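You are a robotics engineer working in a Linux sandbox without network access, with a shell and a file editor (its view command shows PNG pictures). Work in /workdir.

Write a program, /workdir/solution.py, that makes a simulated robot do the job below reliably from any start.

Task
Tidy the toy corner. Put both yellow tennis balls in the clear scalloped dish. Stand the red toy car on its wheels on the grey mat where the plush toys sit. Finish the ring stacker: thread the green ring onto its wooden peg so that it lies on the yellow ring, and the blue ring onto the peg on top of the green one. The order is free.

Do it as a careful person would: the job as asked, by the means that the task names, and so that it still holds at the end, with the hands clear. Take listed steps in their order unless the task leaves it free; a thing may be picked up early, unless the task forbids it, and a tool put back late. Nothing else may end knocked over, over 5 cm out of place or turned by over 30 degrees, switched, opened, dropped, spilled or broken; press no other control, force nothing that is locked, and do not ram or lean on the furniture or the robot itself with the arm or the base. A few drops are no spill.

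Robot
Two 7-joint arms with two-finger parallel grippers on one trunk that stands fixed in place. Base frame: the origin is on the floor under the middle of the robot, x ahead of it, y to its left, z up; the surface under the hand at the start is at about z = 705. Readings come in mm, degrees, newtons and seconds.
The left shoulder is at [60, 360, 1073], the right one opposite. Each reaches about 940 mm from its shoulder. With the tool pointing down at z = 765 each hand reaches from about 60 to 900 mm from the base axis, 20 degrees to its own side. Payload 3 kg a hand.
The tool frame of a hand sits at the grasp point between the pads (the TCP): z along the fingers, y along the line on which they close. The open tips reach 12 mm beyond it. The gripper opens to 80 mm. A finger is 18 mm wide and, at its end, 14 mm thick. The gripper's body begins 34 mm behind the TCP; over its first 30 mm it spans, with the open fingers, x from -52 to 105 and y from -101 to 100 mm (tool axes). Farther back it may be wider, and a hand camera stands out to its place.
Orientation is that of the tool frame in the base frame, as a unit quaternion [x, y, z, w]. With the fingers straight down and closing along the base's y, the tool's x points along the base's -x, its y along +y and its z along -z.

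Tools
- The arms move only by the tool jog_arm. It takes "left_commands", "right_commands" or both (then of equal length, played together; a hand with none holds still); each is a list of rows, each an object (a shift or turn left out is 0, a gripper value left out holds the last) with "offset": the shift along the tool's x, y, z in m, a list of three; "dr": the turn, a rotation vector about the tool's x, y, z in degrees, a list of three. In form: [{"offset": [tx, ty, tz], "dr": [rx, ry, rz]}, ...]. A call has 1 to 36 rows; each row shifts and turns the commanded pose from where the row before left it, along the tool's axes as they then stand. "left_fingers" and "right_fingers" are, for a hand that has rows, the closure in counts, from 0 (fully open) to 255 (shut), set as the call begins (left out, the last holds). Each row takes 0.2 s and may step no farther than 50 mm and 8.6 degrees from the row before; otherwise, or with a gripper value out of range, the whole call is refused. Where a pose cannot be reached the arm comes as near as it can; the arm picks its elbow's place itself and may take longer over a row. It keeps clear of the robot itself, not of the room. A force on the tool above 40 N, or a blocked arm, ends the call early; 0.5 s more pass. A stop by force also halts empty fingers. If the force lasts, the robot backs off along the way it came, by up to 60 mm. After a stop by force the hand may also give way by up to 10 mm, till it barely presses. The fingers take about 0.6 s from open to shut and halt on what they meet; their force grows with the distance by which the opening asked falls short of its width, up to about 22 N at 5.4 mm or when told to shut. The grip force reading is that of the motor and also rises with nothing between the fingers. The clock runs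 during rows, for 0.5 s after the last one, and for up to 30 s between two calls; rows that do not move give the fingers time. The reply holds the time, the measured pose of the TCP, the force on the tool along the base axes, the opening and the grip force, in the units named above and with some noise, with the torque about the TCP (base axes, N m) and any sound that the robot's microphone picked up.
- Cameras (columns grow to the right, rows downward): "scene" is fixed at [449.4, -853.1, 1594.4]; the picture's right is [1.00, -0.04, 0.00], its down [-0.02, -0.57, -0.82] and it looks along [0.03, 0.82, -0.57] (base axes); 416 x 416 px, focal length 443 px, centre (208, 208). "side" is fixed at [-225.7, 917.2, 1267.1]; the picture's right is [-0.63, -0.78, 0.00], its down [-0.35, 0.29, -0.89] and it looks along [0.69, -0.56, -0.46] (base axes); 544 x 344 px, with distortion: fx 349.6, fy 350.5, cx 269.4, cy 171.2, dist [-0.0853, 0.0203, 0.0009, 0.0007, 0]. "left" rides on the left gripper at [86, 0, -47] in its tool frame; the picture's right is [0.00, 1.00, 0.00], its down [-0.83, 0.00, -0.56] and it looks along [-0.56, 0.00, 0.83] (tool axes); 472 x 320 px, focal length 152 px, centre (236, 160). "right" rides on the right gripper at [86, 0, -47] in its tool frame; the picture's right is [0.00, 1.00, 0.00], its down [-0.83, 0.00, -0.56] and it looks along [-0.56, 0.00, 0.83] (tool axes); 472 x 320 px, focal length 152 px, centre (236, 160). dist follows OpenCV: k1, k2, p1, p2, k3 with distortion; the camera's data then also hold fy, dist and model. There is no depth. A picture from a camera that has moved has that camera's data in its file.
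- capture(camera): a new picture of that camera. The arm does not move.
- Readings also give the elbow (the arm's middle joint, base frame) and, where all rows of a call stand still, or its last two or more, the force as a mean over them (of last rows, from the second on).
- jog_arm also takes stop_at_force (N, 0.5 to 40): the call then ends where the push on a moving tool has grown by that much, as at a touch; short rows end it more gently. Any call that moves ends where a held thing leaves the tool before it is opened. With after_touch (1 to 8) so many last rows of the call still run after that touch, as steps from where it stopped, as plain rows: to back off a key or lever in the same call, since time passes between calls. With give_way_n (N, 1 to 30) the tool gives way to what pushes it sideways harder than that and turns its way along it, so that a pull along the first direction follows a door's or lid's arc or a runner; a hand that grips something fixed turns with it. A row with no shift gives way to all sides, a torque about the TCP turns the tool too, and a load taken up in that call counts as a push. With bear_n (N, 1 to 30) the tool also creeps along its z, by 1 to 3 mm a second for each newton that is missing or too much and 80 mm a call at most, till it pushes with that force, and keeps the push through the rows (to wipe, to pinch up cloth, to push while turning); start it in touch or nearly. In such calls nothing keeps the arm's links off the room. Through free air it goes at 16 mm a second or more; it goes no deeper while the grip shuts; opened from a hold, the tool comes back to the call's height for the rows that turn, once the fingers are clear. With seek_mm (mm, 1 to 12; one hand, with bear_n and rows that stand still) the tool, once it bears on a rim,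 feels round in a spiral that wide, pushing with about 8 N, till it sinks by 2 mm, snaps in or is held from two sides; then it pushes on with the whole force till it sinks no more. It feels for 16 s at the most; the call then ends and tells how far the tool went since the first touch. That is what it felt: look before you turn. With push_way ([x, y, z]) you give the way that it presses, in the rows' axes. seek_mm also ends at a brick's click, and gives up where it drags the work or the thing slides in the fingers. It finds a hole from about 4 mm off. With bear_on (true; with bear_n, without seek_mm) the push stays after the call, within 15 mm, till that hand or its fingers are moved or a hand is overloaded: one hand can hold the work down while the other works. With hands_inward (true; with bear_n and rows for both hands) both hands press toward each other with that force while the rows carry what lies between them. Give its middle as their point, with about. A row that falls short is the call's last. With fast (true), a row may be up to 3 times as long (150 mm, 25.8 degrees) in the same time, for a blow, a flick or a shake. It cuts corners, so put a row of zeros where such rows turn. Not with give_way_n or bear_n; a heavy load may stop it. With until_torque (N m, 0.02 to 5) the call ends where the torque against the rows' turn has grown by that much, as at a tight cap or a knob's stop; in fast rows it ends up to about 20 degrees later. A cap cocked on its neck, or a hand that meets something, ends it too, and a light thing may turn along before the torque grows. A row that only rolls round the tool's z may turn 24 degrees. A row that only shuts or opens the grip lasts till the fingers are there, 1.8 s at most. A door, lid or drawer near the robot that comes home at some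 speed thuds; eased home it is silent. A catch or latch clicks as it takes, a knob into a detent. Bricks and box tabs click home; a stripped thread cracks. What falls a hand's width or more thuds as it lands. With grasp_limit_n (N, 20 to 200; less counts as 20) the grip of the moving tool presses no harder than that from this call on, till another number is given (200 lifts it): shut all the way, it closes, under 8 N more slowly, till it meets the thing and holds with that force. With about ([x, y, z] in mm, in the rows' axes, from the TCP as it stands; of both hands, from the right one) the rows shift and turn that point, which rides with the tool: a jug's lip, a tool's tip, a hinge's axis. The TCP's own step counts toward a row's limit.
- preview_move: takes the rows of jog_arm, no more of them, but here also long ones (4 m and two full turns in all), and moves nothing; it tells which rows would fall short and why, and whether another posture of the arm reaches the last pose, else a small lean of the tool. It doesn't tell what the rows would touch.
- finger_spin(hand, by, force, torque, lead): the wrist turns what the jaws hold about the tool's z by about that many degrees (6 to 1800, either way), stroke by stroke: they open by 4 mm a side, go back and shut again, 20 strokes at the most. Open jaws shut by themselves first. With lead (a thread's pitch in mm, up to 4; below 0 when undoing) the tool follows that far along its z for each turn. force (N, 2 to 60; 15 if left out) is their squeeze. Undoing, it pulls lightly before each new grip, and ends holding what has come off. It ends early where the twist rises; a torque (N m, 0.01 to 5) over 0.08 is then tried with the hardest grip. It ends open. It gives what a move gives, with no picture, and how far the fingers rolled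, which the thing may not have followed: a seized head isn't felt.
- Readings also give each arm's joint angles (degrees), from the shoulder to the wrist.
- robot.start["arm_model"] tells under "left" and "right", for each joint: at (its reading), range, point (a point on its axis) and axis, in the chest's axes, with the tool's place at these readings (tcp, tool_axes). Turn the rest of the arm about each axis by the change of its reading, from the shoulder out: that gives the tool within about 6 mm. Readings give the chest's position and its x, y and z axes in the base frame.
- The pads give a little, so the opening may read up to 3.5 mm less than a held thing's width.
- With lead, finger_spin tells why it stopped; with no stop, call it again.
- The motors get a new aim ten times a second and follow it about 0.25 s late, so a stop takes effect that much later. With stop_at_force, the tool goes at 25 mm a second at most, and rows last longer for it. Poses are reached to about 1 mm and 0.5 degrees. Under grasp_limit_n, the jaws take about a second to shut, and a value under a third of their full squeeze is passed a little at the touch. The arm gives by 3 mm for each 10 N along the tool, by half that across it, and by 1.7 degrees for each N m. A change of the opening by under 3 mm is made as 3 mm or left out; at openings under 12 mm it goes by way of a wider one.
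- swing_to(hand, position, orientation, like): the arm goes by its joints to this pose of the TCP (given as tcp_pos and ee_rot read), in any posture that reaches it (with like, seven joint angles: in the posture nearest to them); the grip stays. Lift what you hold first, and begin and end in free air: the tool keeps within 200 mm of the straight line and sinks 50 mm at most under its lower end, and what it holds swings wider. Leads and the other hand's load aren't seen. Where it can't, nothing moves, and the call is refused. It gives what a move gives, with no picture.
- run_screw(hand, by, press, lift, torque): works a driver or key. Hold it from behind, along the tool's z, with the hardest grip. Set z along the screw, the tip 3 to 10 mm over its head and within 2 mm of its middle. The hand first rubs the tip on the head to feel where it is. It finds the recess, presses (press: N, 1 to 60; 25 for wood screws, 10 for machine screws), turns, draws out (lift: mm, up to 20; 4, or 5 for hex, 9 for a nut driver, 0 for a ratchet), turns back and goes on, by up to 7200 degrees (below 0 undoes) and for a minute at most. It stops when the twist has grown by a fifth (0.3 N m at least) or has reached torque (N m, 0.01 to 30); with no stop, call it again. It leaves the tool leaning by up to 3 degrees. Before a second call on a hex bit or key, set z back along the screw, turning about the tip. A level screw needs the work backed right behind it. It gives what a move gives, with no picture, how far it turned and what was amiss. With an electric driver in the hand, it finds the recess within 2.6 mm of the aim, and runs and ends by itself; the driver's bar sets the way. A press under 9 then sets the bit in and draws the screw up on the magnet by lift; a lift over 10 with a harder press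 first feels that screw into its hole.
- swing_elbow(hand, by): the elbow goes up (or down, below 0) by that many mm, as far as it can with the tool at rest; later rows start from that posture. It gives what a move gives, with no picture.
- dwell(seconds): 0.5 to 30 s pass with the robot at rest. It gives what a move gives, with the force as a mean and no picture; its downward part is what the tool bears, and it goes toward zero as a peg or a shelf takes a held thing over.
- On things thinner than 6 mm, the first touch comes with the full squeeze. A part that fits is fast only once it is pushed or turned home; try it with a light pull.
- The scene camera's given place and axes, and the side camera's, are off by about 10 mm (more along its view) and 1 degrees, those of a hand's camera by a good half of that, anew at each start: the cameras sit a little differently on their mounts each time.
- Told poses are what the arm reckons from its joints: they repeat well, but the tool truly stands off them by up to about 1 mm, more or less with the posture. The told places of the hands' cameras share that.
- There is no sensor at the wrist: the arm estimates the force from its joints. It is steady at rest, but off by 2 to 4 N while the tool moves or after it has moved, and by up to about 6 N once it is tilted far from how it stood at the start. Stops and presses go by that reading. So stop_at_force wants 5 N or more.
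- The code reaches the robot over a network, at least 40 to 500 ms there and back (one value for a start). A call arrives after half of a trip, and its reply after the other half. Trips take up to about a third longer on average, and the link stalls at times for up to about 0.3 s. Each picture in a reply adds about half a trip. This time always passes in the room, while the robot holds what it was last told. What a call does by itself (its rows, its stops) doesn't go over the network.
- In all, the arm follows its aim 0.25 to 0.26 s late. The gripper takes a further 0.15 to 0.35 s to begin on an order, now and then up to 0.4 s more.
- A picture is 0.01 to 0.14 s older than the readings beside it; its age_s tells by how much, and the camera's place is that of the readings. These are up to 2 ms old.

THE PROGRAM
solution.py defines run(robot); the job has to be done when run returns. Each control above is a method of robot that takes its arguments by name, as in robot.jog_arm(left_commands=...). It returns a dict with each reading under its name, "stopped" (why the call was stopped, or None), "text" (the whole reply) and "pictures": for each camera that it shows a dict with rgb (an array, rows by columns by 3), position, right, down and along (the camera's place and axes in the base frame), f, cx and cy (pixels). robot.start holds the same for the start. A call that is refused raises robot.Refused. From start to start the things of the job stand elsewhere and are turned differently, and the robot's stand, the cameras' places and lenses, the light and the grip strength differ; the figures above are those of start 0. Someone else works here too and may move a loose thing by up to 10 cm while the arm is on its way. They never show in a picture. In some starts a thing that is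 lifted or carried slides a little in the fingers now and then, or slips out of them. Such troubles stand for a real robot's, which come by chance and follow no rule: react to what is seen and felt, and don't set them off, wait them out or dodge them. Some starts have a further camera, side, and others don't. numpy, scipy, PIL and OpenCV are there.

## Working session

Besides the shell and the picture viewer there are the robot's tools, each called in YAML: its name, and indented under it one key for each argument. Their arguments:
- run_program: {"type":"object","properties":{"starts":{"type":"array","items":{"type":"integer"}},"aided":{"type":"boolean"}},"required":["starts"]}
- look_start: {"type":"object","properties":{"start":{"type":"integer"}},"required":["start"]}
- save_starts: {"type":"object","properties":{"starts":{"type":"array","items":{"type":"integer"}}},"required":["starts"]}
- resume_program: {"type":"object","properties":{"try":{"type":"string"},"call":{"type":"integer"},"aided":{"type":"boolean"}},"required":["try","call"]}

Start 0 reads:
t: 0.0
left_tcp_pos: [394.2, 543.7, 997.8]
left_ee_rot: [0.0, 1.0, 0.0, 0.0]
left_force: [0.0, 0.0, 0.0]
left_moment: [0.0, 0.0, 0.0]
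left_width: 80.0
left_finger_force: 0.0
left_joint angles: [-29.4, -23.4, 0.6, 154.6, 0.3, 48.8, -29.0]
left_elbow: [17.1, 334.9, 1396.1]
right_tcp_pos: [636.0, 18.8, 1003.5]
right_ee_rot: [0.0, 1.0, 0.0, 0.0]
right_force: [0.0, 0.0, 0.0]
right_moment: [0.0, 0.0, 0.0]
right_width: 80.0
right_finger_force: 0.0
right_joint angles: [30.2, 28.3, 3.9, 89.0, -2.1, 62.9, 34.5]
right_elbow: [248.9, -244.1, 1311.9]
chest position: [0.1, 0.2, 1073.1]
chest axes: [[1.0, 0.0, 0.0], [0.0, 1.0, 0.0], [0.0, 0.0, 1.0]]
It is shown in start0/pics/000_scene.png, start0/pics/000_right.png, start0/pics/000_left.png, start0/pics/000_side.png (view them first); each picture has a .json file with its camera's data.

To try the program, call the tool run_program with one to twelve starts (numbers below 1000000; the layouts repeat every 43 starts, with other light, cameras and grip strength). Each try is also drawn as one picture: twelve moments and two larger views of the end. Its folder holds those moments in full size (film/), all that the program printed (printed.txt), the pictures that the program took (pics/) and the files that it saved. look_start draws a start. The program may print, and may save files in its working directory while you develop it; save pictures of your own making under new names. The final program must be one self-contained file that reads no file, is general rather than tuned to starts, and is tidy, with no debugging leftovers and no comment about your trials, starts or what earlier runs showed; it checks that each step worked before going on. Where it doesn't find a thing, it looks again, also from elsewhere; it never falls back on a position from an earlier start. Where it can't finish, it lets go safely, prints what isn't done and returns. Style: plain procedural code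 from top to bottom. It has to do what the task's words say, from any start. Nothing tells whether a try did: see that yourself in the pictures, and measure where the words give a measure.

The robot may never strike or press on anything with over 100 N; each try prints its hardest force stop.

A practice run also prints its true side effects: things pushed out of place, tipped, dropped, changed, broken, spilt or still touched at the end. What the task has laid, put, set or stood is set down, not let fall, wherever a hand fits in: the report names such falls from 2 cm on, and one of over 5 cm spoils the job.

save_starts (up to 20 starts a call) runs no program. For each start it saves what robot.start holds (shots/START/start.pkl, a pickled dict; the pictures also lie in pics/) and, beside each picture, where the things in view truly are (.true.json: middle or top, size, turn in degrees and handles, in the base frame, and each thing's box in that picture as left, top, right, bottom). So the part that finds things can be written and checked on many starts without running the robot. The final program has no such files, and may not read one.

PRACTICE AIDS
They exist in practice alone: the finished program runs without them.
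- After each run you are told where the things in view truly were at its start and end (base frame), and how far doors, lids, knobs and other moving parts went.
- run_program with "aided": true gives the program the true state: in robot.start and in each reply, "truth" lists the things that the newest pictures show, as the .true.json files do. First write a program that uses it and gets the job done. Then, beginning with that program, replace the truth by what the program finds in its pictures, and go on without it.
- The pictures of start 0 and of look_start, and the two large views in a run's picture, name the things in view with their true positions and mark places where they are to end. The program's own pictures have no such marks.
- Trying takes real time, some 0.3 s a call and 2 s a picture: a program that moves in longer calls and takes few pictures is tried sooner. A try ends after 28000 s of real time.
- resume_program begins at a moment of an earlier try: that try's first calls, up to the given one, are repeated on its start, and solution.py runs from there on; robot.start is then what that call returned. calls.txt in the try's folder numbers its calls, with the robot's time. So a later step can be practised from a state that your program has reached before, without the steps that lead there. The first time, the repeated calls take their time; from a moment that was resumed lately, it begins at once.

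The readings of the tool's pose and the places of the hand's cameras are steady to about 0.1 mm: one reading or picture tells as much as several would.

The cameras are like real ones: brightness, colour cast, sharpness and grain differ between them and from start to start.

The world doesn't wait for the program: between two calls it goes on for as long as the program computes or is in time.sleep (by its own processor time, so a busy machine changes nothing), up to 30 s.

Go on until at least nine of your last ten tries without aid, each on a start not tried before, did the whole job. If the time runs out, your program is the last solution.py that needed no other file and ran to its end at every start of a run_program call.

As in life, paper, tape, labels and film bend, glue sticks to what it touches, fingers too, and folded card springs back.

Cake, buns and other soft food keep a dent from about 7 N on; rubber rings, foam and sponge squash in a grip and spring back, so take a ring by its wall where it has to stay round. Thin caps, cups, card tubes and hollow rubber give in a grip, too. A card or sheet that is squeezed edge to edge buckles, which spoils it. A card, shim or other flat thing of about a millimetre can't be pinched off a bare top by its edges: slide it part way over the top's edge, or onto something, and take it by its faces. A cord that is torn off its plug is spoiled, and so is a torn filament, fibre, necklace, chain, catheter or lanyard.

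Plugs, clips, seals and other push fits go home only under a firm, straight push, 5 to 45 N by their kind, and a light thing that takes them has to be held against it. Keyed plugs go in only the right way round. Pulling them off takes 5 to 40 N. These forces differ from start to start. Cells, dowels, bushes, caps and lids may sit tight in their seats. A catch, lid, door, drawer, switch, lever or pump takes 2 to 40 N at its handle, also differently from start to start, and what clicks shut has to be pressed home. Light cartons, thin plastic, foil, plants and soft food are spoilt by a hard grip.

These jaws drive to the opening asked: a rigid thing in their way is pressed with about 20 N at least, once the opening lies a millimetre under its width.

```bash
cd /workdir; ls -laR . | head -60; for f in start0/pics/*.json; do echo $f; cat $f; echo; done; python3 -c "import sys, numpy, scipy, cv2, PIL; print(sys.version, numpy.__version__, scipy.__version__, cv2.__version__, PIL.__version__)"; nproc; free -g
```

```text
.:
total 16
drwxr-xr-x  4 agent agent 4096 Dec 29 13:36 .
drwxr-xr-x 22 root  root  4096 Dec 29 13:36 ..
drwxr-xr-x  2 agent agent 4096 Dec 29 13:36 pics
drwxr-xr-x  3 agent agent 4096 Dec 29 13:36 start0

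./pics:
total 8
drwxr-xr-x 2 agent agent 4096 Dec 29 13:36 .
drwxr-xr-x 4 agent agent 4096 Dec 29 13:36 ..

./start0:
total 12
drwxr-xr-x 3 agent agent 4096 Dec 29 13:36 .
drwxr-xr-x 4 agent agent 4096 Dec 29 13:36 ..
drwxr-xr-x 2 agent agent 4096 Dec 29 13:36 pics

./start0/pics:
total 964
drwxr-xr-x 2 agent agent   4096 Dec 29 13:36 .
drwxr-xr-x 3 agent agent   4096 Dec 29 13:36 ..
-rw-r--r-- 1 agent agent    193 Jan  1  1970 000_left.json
-rw-r--r-- 1 agent agent 200379 Jan  1  1970 000_left.png
-rw-r--r-- 1 agent agent    192 Jan  1  1970 000_right.json
-rw-r--r-- 1 agent agent 236348 Jan  1  1970 000_right.png
-rw-r--r-- 1 agent agent    196 Jan  1  1970 000_scene.json
-rw-r--r-- 1 agent agent 237789 Jan  1  1970 000_scene.png
-rw-r--r-- 1 agent agent    275 Jan  1  1970 000_side.json
-rw-r--r-- 1 agent agent 281469 Jan  1  1970 000_side.png
start0/pics/000_left.json
{"position": [309.0, 542.8, 1045.0], "right": [-0.0015, 1.0, 0.0007], "down": [0.8273, 0.0009, 0.5617], "along": [0.5617, 0.0014, -0.8273], "f": 152.2, "cx": 236.0, "cy": 160.0, "age_s": 0.036}
start0/pics/000_right.json
{"position": [550.4, 18.1, 1051.2], "right": [-0.0014, 1.0, 0.0003], "down": [0.8272, 0.0009, 0.5619], "along": [0.5619, 0.0011, -0.8272], "f": 152.2, "cx": 236.0, "cy": 160.0, "age_s": 0.053}
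start0/pics/000_scene.json
{"position": [449.4, -853.1, 1594.4], "right": [0.9992, -0.0396, 0.0], "down": [-0.0224, -0.5651, -0.8247], "along": [0.0327, 0.824, -0.5656], "f": 442.6, "cx": 208.0, "cy": 208.0, "age_s": 0.078}
start0/pics/000_side.json
{"position": [-225.7, 917.2, 1267.1], "right": [-0.6287, -0.7776, 0.0], "down": [-0.3547, 0.2868, -0.8899], "along": [0.692, -0.5595, -0.4561], "f": 349.6, "cx": 269.4, "cy": 171.2, "fy": 350.5, "dist": [-0.0853, 0.0203, 0.0009, 0.0007, 0], "model": "radial", "age_s": 0.086}
3.13.15 (main, Aug  5 2026, 12:25:43) [GCC 15.3.0] 2.3.5 1.16.1 4.12.0 12.3.0
2
               total        used        free      shared  buff/cache   available
Mem:               3           0           3           0           0           3
Swap:              0           0           0
```

View /workdir/start0/pics/000_scene.png

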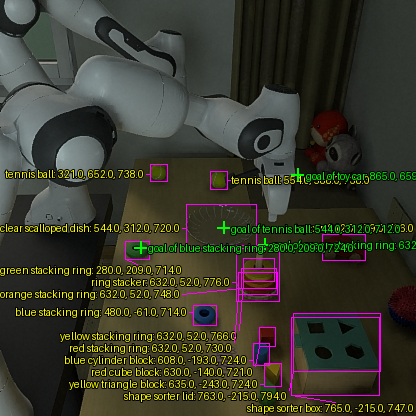

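View /workdir/start0/pics/000_right.png

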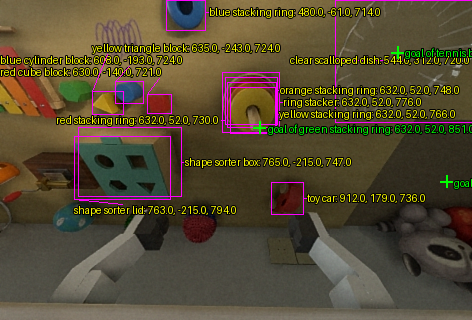

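View /workdir/start0/pics/000_left.png

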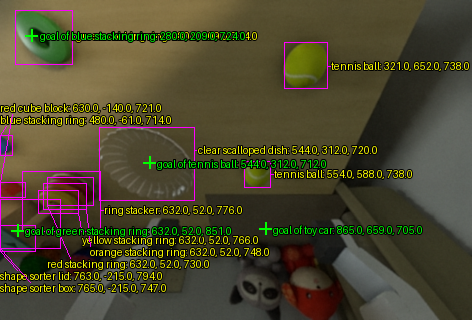

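View /workdir/start0/pics/000_side.png

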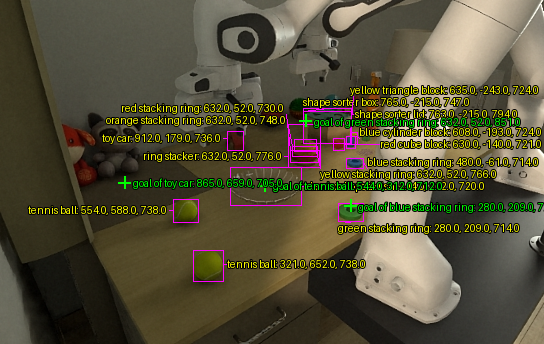

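save_starts:
  starts: [0,1,2,3,4,5,6,7,8,9,10,11,12,13,14,15,16,17,18,19]

```text
shots/0: start.pkl, pics/000_scene.true.json, pics/000_right.true.json, pics/000_left.true.json, pics/000_side.true.json
shots/1: start.pkl, pics/000_scene.true.json, pics/000_right.true.json, pics/000_left.true.json, pics/000_side.true.json
shots/2: start.pkl, pics/000_scene.true.json, pics/000_right.true.json, pics/000_left.true.json, pics/000_side.true.json
shots/3: start.pkl, pics/000_scene.true.json, pics/000_right.true.json, pics/000_left.true.json, pics/000_side.true.json
shots/4: start.pkl, pics/000_scene.true.json, pics/000_right.true.json, pics/000_left.true.json, pics/000_side.true.json
shots/5: start.pkl, pics/000_scene.true.json, pics/000_right.true.json, pics/000_left.true.json, pics/000_side.true.json
shots/6: start.pkl, pics/000_scene.true.json, pics/000_right.true.json, pics/000_left.true.json, pics/000_side.true.json
shots/7: start.pkl, pics/000_scene.true.json, pics/000_right.true.json, pics/000_left.true.json, pics/000_side.true.json
shots/8: start.pkl, pics/000_scene.true.json, pics/000_right.true.json, pics/000_left.true.json, pics/000_side.true.json
shots/9: start.pkl, pics/000_scene.true.json, pics/000_right.true.json, pics/000_left.true.json, pics/000_side.true.json
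shots/10: start.pkl, pics/000_scene.true.json, pics/000_right.true.json, pics/000_left.true.json, pics/000_side.true.json
shots/11: start.pkl, pics/000_scene.true.json, pics/000_right.true.json, pics/000_left.true.json, pics/000_side.true.json
shots/12: start.pkl, pics/000_scene.true.json, pics/000_right.true.json, pics/000_left.true.json, pics/000_side.true.json
shots/13: start.pkl, pics/000_scene.true.json, pics/000_right.true.json, pics/000_left.true.json, pics/000_side.true.json
shots/14: start.pkl, pics/000_scene.true.json, pics/000_right.true.json, pics/000_left.true.json, pics/000_side.true.json
shots/15: start.pkl, pics/000_scene.true.json, pics/000_right.true.json, pics/000_left.true.json, pics/000_side.true.json
shots/16: start.pkl, pics/000_scene.true.json, pics/000_right.true.json, pics/000_left.true.json, pics/000_side.true.json
shots/17: start.pkl, pics/000_scene.true.json, pics/000_right.true.json, pics/000_left.true.json, pics/000_side.true.json
shots/18: start.pkl, pics/000_scene.true.json, pics/000_right.true.json, pics/000_left.true.json, pics/000_side.true.json
shots/19: start.pkl, pics/000_scene.true.json, pics/000_right.true.json, pics/000_left.true.json, pics/000_side.true.json
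```

```bash
cd /workdir; ls -R shots/0; python3 -c "
import pickle, json
s=pickle.load(open('shots/0/start.pkl','rb'))
for k,v in s.items():
    if k=='pictures':
        for c,p in v.items(): print(c,{a:(b if a!='rgb' else (b.shape,b.dtype)) for a,b in p.items()})
    else: print(k,':',v)
for c in ['scene','right']:
  for t in json.load(open('shots/0/pics/000_%s.true.json'%c)): print(t)
"
```

```text
shots/0:
pics
start.pkl

shots/0/pics:
000_left.json
000_left.png
000_left.true.json
000_right.json
000_right.png
000_right.true.json
000_scene.json
000_scene.png
000_scene.true.json
000_side.json
000_side.png
000_side.true.json
stopped : None
text : t: 0.0
left_tcp_pos: [394.2, 543.7, 997.8]
left_ee_rot: [0.0, 1.0, 0.0, 0.0]
left_force: [0.0, 0.0, 0.0]
left_moment: [0.0, 0.0, 0.0]
left_width: 80.0
left_finger_force: 0.0
left_joint angles: [-29.4, -23.4, 0.6, 154.6, 0.3, 48.8, -29.0]
left_elbow: [17.1, 334.9, 1396.1]
right_tcp_pos: [636.0, 18.8, 1003.5]
right_ee_rot: [0.0, 1.0, 0.0, 0.0]
right_force: [0.0, 0.0, 0.0]
right_moment: [0.0, 0.0, 0.0]
right_width: 80.0
right_finger_force: 0.0
right_joint angles: [30.2, 28.3, 3.9, 89.0, -2.1, 62.9, 34.5]
right_elbow: [248.9, -244.1, 1311.9]
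chest position: [0.1, 0.2, 1073.1]
chest axes: [[1.0, 0.0, 0.0], [0.0, 1.0, 0.0], [0.0, 0.0, 1.0]]
t : 0.0
left_tcp_pos : [394.2, 543.7, 997.8]
left_ee_rot : [0.0, 1.0, 0.0, 0.0]
left_force : [0.0, 0.0, 0.0]
left_moment : [0.0, 0.0, 0.0]
left_width : 80.0
left_finger_force : 0.0
left_joint angles : [-29.4, -23.4, 0.6, 154.6, 0.3, 48.8, -29.0]
left_elbow : [17.1, 334.9, 1396.1]
right_tcp_pos : [636.0, 18.8, 1003.5]
right_ee_rot : [0.0, 1.0, 0.0, 0.0]
right_force : [0.0, 0.0, 0.0]
right_moment : [0.0, 0.0, 0.0]
right_width : 80.0
right_finger_force : 0.0
right_joint angles : [30.2, 28.3, 3.9, 89.0, -2.1, 62.9, 34.5]
right_elbow : [248.9, -244.1, 1311.9]
chest position : [0.1, 0.2, 1073.1]
chest axes : [[1.0, 0.0, 0.0], [0.0, 1.0, 0.0], [0.0, 0.0, 1.0]]
scene {'position': array([ 449.4, -853.1, 1594.4]), 'right': array([ 0.9992, -0.0396,  0.    ]), 'down': array([-0.0224, -0.5651, -0.8247]), 'along': array([ 0.0327,  0.824 , -0.5656]), 'f': 442.6, 'cx': 208.0, 'cy': 208.0, 'age_s': 0.078, 'rgb': ((416, 416, 3), dtype('uint8'))}
right {'position': array([ 550.4,   18.1, 1051.2]), 'right': array([-1.4e-03,  1.0e+00,  3.0e-04]), 'down': array([0.8272, 0.0009, 0.5619]), 'along': array([ 0.5619,  0.0011, -0.8272]), 'f': 152.2, 'cx': 236.0, 'cy': 160.0, 'age_s': 0.053, 'rgb': ((320, 472, 3), dtype('uint8'))}
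left {'position': array([ 309. ,  542.8, 1045. ]), 'right': array([-1.5e-03,  1.0e+00,  7.0e-04]), 'down': array([0.8273, 0.0009, 0.5617]), 'along': array([ 0.5617,  0.0014, -0.8273]), 'f': 152.2, 'cx': 236.0, 'cy': 160.0, 'age_s': 0.036, 'rgb': ((320, 472, 3), dtype('uint8'))}
side {'position': array([-225.7,  917.2, 1267.1]), 'right': array([-0.6287, -0.7776,  0.    ]), 'down': array([-0.3547,  0.2868, -0.8899]), 'along': array([ 0.692 , -0.5595, -0.4561]), 'f': 349.6, 'cx': 269.4, 'cy': 171.2, 'fy': 350.5, 'dist': array([-0.0853,  0.0203,  0.0009,  0.0007,  0.    ]), 'model': 'radial', 'age_s': 0.086, 'rgb': ((344, 544, 3), dtype('uint8'))}
arm_model : {'left': {'at': [-29.42, -23.37, 0.63, 154.61, 0.33, 48.77, -29.05], 'range': [[-164.0, 164.0], [-99.0, 99.0], [-164.0, 164.0], [6.0, 174.0], [-164.0, 164.0], [-33.0, 179.0], [-209.0, 119.0]], 'point': [[60.0, 360.0, 0.0], [60.0, 360.0, 0.0], [-49.2, 298.4, 290.1], [17.2, 334.8, 322.8], [317.4, 501.1, 131.7], [317.4, 501.1, 131.7], [394.3, 543.9, 24.7]], 'axis': [[0.0, 0.0, -1.0], [-0.4912, 0.871, 0.0], [0.3455, 0.1948, -0.918], [-0.4825, 0.8759, 0.0043], [-0.6572, -0.3653, 0.6593], [-0.4858, 0.8741, 0.0], [0.0002, 0.0001, 1.0]], 'slides': [False, False, False, False, False, False, False], 'tcp': [394.3, 543.8, -75.3], 'tool_axes': [[-1.0, -0.0003, 0.0002], [-0.0003, 1.0, -0.0001], [-0.0002, -0.0001, -1.0]]}, 'right': {'at': [30.18, 28.26, 3.86, 88.95, -2.06, 62.86, 34.5], 'range': [[-164.0, 164.0], [-99.0, 99.0], [-164.0, 164.0], [6.0, 174.0], [-164.0, 164.0], [-33.0, 179.0], [-209.0, 119.0]], 'point': [[60.0, -360.0, 0.0], [60.0, -360.0, 0.0], [189.4, -284.8, 278.3], [249.2, -243.5, 239.3], [563.5, -31.1, 137.5], [563.5, -31.1, 137.5], [636.0, 18.8, 30.5]], 'axis': [[0.0, 0.0, 1.0], [-0.5027, 0.8645, 0.0], [0.4094, 0.238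, 0.8808], [-0.5528, 0.8327, 0.0319], [0.7332, 0.5042, -0.4563], [-0.5667, 0.824, -0.0001], [0.0, -0.0002, -1.0]], 'slides': [False, False, False, False, False, False, False], 'tcp': [636.0, 18.8, -69.5], 'tool_axes': [[-1.0, -0.0003, 0.0], [-0.0003, 1.0, -0.0002], [0.0, -0.0002, -1.0]]}}
time_s
things
time_s
things
```

```bash
cd /workdir; python3 -c "
import pickle, json
for c in ['scene','right','left']:
  d=json.load(open('shots/0/pics/000_%s.true.json'%c))
  print(c,d['time_s'])
  for t in d['things']: print(t)
"
mkdir -p dev view; cat > dev/mont.py <<'E'
import sys, cv2, numpy as np, pickle
def up(im,s): return cv2.resize(im,None,fx=s,fy=s,interpolation=cv2.INTER_CUBIC)
def grid(ims,n):
    h=max(i.shape[0] for i in ims); w=max(i.shape[1] for i in ims)
    rows=(len(ims)+n-1)//n
    G=np.zeros((rows*h,n*w,3),np.uint8)
    for k,i in enumerate(ims):
        G[k//n*h:k//n*h+i.shape[0],k%n*w:k%n*w+i.shape[1]]=i
    return G
def save(name,rgb): cv2.imwrite('/workdir/view/'+name+'.png',rgb[...,::-1])
def label(im,t):
    im=np.ascontiguousarray(im); cv2.putText(im,str(t),(4,16),cv2.FONT_HERSHEY_SIMPLEX,0.55,(255,255,0),1,cv2.LINE_AA); return im
def gam(im,g=0.7): return (255*(im/255.)**g).astype(np.uint8)
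def start(n): return pickle.load(open(f'/workdir/shots/{n}/start.pkl','rb'))
E
cd dev; python3 -c "
from mont import *
s=start(0)
save('s0',grid([up(gam(s['pictures'][c]['rgb']),2) for c in ['scene','side','left','right']],2))
save('scenes',grid([label(gam(start(n)['pictures']['scene']['rgb']),n) for n in range(12)],4))
"
```

```text
scene 0.0
{'name': 'tennis ball', 'centre': [554.0, 588.0, 738.0], 'size': [66.0, 66.0, 66.0], 'yaw': -4.0, 'tilt': 0, 'foot_top_z': [705.0, 771.0], 'box': [210, 171, 227, 189]}
{'name': 'clear scalloped dish', 'centre': [544.0, 312.0, 720.0], 'size': [226.0, 226.0, 30.0], 'yaw': 68.0, 'tilt': 0, 'foot_top_z': [705.0, 735.0], 'box': [186, 204, 256, 248]}
{'name': 'tennis ball', 'centre': [321.0, 652.0, 738.0], 'size': [66.0, 66.0, 66.0], 'yaw': 166.0, 'tilt': 0, 'foot_top_z': [705.0, 771.0], 'box': [150, 164, 167, 181]}
{'name': 'toy car', 'centre': [912.0, 179.0, 736.0], 'size': [125.0, 62.0, 62.0], 'yaw': -19.0, 'tilt': 0, 'foot_top_z': [705.0, 767.0], 'box': [322, 234, 365, 260]}
{'name': 'grey top', 'top': [865.0, 659.0, 705.0], 'size': [420.0, 390.0], 'yaw': -90.0}
{'name': 'green stacking ring', 'centre': [280.0, 209.0, 714.0], 'size': [72.0, 72.0, 18.0], 'yaw': -1.0, 'tilt': 0, 'foot_top_z': [705.0, 723.0], 'box': [125, 241, 149, 259]}
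{'name': 'ring stacker', 'centre': [632.0, 52.0, 776.0], 'size': [120.0, 120.0, 143.0], 'yaw': -170.0, 'tilt': 0, 'foot_top_z': [705.0, 848.0], 'box': [236, 245, 279, 301]}
{'name': 'blue stacking ring', 'centre': [480.0, -61.0, 714.0], 'size': [60.0, 60.0, 18.0], 'yaw': -90.0, 'tilt': 0, 'foot_top_z': [705.0, 723.0], 'box': [193, 305, 216, 325]}
{'name': 'yellow stacking ring', 'centre': [632.0, 52.0, 766.0], 'size': [84.0, 84.0, 18.0], 'yaw': -171.0, 'tilt': 0, 'foot_top_z': [757.0, 775.0], 'box': [243, 258, 274, 281]}
{'name': 'orange stacking ring', 'centre': [632.0, 52.0, 748.0], 'size': [96.0, 96.0, 18.0], 'yaw': -171.0, 'tilt': 0, 'foot_top_z': [739.0, 757.0], 'box': [241, 268, 276, 288]}
{'name': 'red stacking ring', 'centre': [632.0, 52.0, 730.0], 'size': [108.0, 108.0, 18.0], 'yaw': -170.0, 'tilt': 0, 'foot_top_z': [721.0, 739.0], 'box': [238, 272, 277, 294]}
{'name': 'red cube block', 'centre': [630.0, -140.0, 721.0], 'size': [32.0, 32.0, 32.0], 'yaw': -90.0, 'tilt': 0, 'foot_top_z': [705.0, 737.0], 'box': [259, 327, 275, 346]}
{'name': 'shape sorter lid', 'centre': [763.0, -215.0, 794.0], 'moves': 'turns', 'axis': [0.0, 1.0, 0.0], 'pivot': [842.0, -215.0, 791.0], 'now': -0.0, 'shut_open': [0.0, 115.0], 'box': [293, 313, 380, 371]}
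{'name': 'blue cylinder block', 'centre': [608.0, -193.0, 724.0], 'size': [34.0, 34.0, 38.0], 'yaw': -73.0, 'tilt': 0, 'foot_top_z': [705.0, 743.0], 'box': [253, 343, 269, 365]}
{'name': 'shape sorter box', 'centre': [765.0, -215.0, 747.0], 'size': [150.0, 150.0, 85.0], 'yaw': -90.0, 'tilt': 0, 'foot_top_z': [705.0, 790.0], 'box': [291, 317, 379, 395]}
{'name': 'yellow triangle block', 'centre': [635.0, -243.0, 724.0], 'size': [39.0, 34.0, 38.0], 'yaw': -56.0, 'tilt': 0, 'foot_top_z': [705.0, 743.0], 'box': [264, 363, 281, 386]}
right 0.0
{'name': 'tennis ball', 'centre': [554.0, 588.0, 738.0], 'size': [66.0, 66.0, 66.0], 'yaw': -4.0, 'tilt': 0, 'foot_top_z': [705.0, 771.0]}
{'name': 'clear scalloped dish', 'centre': [544.0, 312.0, 720.0], 'size': [226.0, 226.0, 30.0], 'yaw': 68.0, 'tilt': 0, 'foot_top_z': [705.0, 735.0], 'box': [335, 0, 472, 122]}
{'name': 'tennis ball', 'centre': [321.0, 652.0, 738.0], 'size': [66.0, 66.0, 66.0], 'yaw': 166.0, 'tilt': 0, 'foot_top_z': [705.0, 771.0]}
{'name': 'toy car', 'centre': [912.0, 179.0, 736.0], 'size': [125.0, 62.0, 62.0], 'yaw': -19.0, 'tilt': 0, 'foot_top_z': [705.0, 767.0], 'box': [271, 182, 303, 214]}
{'name': 'grey top', 'top': [865.0, 659.0, 705.0], 'size': [420.0, 390.0], 'yaw': -90.0}
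{'name': 'green stacking ring', 'centre': [280.0, 209.0, 714.0], 'size': [72.0, 72.0, 18.0], 'yaw': -1.0, 'tilt': 0, 'foot_top_z': [705.0, 723.0]}
{'name': 'ring stacker', 'centre': [632.0, 52.0, 776.0], 'size': [120.0, 120.0, 143.0], 'yaw': -170.0, 'tilt': 0, 'foot_top_z': [705.0, 848.0], 'box': [222, 72, 279, 132]}
{'name': 'blue stacking ring', 'centre': [480.0, -61.0, 714.0], 'size': [60.0, 60.0, 18.0], 'yaw': -90.0, 'tilt': 0, 'foot_top_z': [705.0, 723.0], 'box': [166, 0, 205, 30]}
{'name': 'yellow stacking ring', 'centre': [632.0, 52.0, 766.0], 'size': [84.0, 84.0, 18.0], 'yaw': -171.0, 'tilt': 0, 'foot_top_z': [757.0, 775.0], 'box': [230, 87, 275, 133]}
{'name': 'orange stacking ring', 'centre': [632.0, 52.0, 748.0], 'size': [96.0, 96.0, 18.0], 'yaw': -171.0, 'tilt': 0, 'foot_top_z': [739.0, 757.0], 'box': [227, 82, 276, 127]}
{'name': 'red stacking ring', 'centre': [632.0, 52.0, 730.0], 'size': [108.0, 108.0, 18.0], 'yaw': -170.0, 'tilt': 0, 'foot_top_z': [721.0, 739.0], 'box': [225, 77, 277, 124]}
{'name': 'red cube block', 'centre': [630.0, -140.0, 721.0], 'size': [32.0, 32.0, 32.0], 'yaw': -90.0, 'tilt': 0, 'foot_top_z': [705.0, 737.0], 'box': [147, 94, 171, 113]}
{'name': 'shape sorter lid', 'centre': [763.0, -215.0, 794.0], 'moves': 'turns', 'axis': [0.0, 1.0, 0.0], 'pivot': [842.0, -215.0, 791.0], 'now': -0.0, 'shut_open': [0.0, 115.0], 'box': [74, 136, 170, 199]}
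{'name': 'blue cylinder block', 'centre': [608.0, -193.0, 724.0], 'size': [34.0, 34.0, 38.0], 'yaw': -73.0, 'tilt': 0, 'foot_top_z': [705.0, 743.0], 'box': [115, 81, 143, 103]}
{'name': 'shape sorter box', 'centre': [765.0, -215.0, 747.0], 'size': [150.0, 150.0, 85.0], 'yaw': -90.0, 'tilt': 0, 'foot_top_z': [705.0, 790.0], 'box': [78, 127, 181, 196]}
{'name': 'yellow triangle block', 'centre': [635.0, -243.0, 724.0], 'size': [39.0, 34.0, 38.0], 'yaw': -56.0, 'tilt': 0, 'foot_top_z': [705.0, 743.0], 'box': [92, 91, 123, 114]}
left 0.0
{'name': 'tennis ball', 'centre': [554.0, 588.0, 738.0], 'size': [66.0, 66.0, 66.0], 'yaw': -4.0, 'tilt': 0, 'foot_top_z': [705.0, 771.0], 'box': [244, 161, 270, 187]}
{'name': 'clear scalloped dish', 'centre': [544.0, 312.0, 720.0], 'size': [226.0, 226.0, 30.0], 'yaw': 68.0, 'tilt': 0, 'foot_top_z': [705.0, 735.0], 'box': [99, 127, 194, 200]}
{'name': 'tennis ball', 'centre': [321.0, 652.0, 738.0], 'size': [66.0, 66.0, 66.0], 'yaw': 166.0, 'tilt': 0, 'foot_top_z': [705.0, 771.0], 'box': [284, 42, 327, 88]}
{'name': 'toy car', 'centre': [912.0, 179.0, 736.0], 'size': [125.0, 62.0, 62.0], 'yaw': -19.0, 'tilt': 0, 'foot_top_z': [705.0, 767.0]}
{'name': 'grey top', 'top': [865.0, 659.0, 705.0], 'size': [420.0, 390.0], 'yaw': -90.0}
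{'name': 'green stacking ring', 'centre': [280.0, 209.0, 714.0], 'size': [72.0, 72.0, 18.0], 'yaw': -1.0, 'tilt': 0, 'foot_top_z': [705.0, 723.0], 'box': [15, 10, 72, 64]}
{'name': 'ring stacker', 'centre': [632.0, 52.0, 776.0], 'size': [120.0, 120.0, 143.0], 'yaw': -170.0, 'tilt': 0, 'foot_top_z': [705.0, 848.0], 'box': [22, 171, 100, 231]}
{'name': 'blue stacking ring', 'centre': [480.0, -61.0, 714.0], 'size': [60.0, 60.0, 18.0], 'yaw': -90.0, 'tilt': 0, 'foot_top_z': [705.0, 723.0], 'box': [0, 135, 12, 155]}
{'name': 'yellow stacking ring', 'centre': [632.0, 52.0, 766.0], 'size': [84.0, 84.0, 18.0], 'yaw': -171.0, 'tilt': 0, 'foot_top_z': [757.0, 775.0], 'box': [38, 190, 78, 213]}
{'name': 'orange stacking ring', 'centre': [632.0, 52.0, 748.0], 'size': [96.0, 96.0, 18.0], 'yaw': -171.0, 'tilt': 0, 'foot_top_z': [739.0, 757.0], 'box': [43, 183, 86, 209]}
{'name': 'red stacking ring', 'centre': [632.0, 52.0, 730.0], 'size': [108.0, 108.0, 18.0], 'yaw': -170.0, 'tilt': 0, 'foot_top_z': [721.0, 739.0], 'box': [47, 177, 93, 205]}
{'name': 'red cube block', 'centre': [630.0, -140.0, 721.0], 'size': [32.0, 32.0, 32.0], 'yaw': -90.0, 'tilt': 0, 'foot_top_z': [705.0, 737.0], 'box': [0, 182, 25, 197]}
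{'name': 'shape sorter lid', 'centre': [763.0, -215.0, 794.0], 'moves': 'turns', 'axis': [0.0, 1.0, 0.0], 'pivot': [842.0, -215.0, 791.0], 'now': -0.0, 'shut_open': [0.0, 115.0], 'box': [0, 225, 35, 251]}
{'name': 'blue cylinder block', 'centre': [608.0, -193.0, 724.0], 'size': [34.0, 34.0, 38.0], 'yaw': -73.0, 'tilt': 0, 'foot_top_z': [705.0, 743.0]}
{'name': 'shape sorter box', 'centre': [765.0, -215.0, 747.0], 'size': [150.0, 150.0, 85.0], 'yaw': -90.0, 'tilt': 0, 'foot_top_z': [705.0, 790.0], 'box': [0, 199, 60, 248]}
{'name': 'yellow triangle block', 'centre': [635.0, -243.0, 724.0], 'size': [39.0, 34.0, 38.0], 'yaw': -56.0, 'tilt': 0, 'foot_top_z': [705.0, 743.0]}
```

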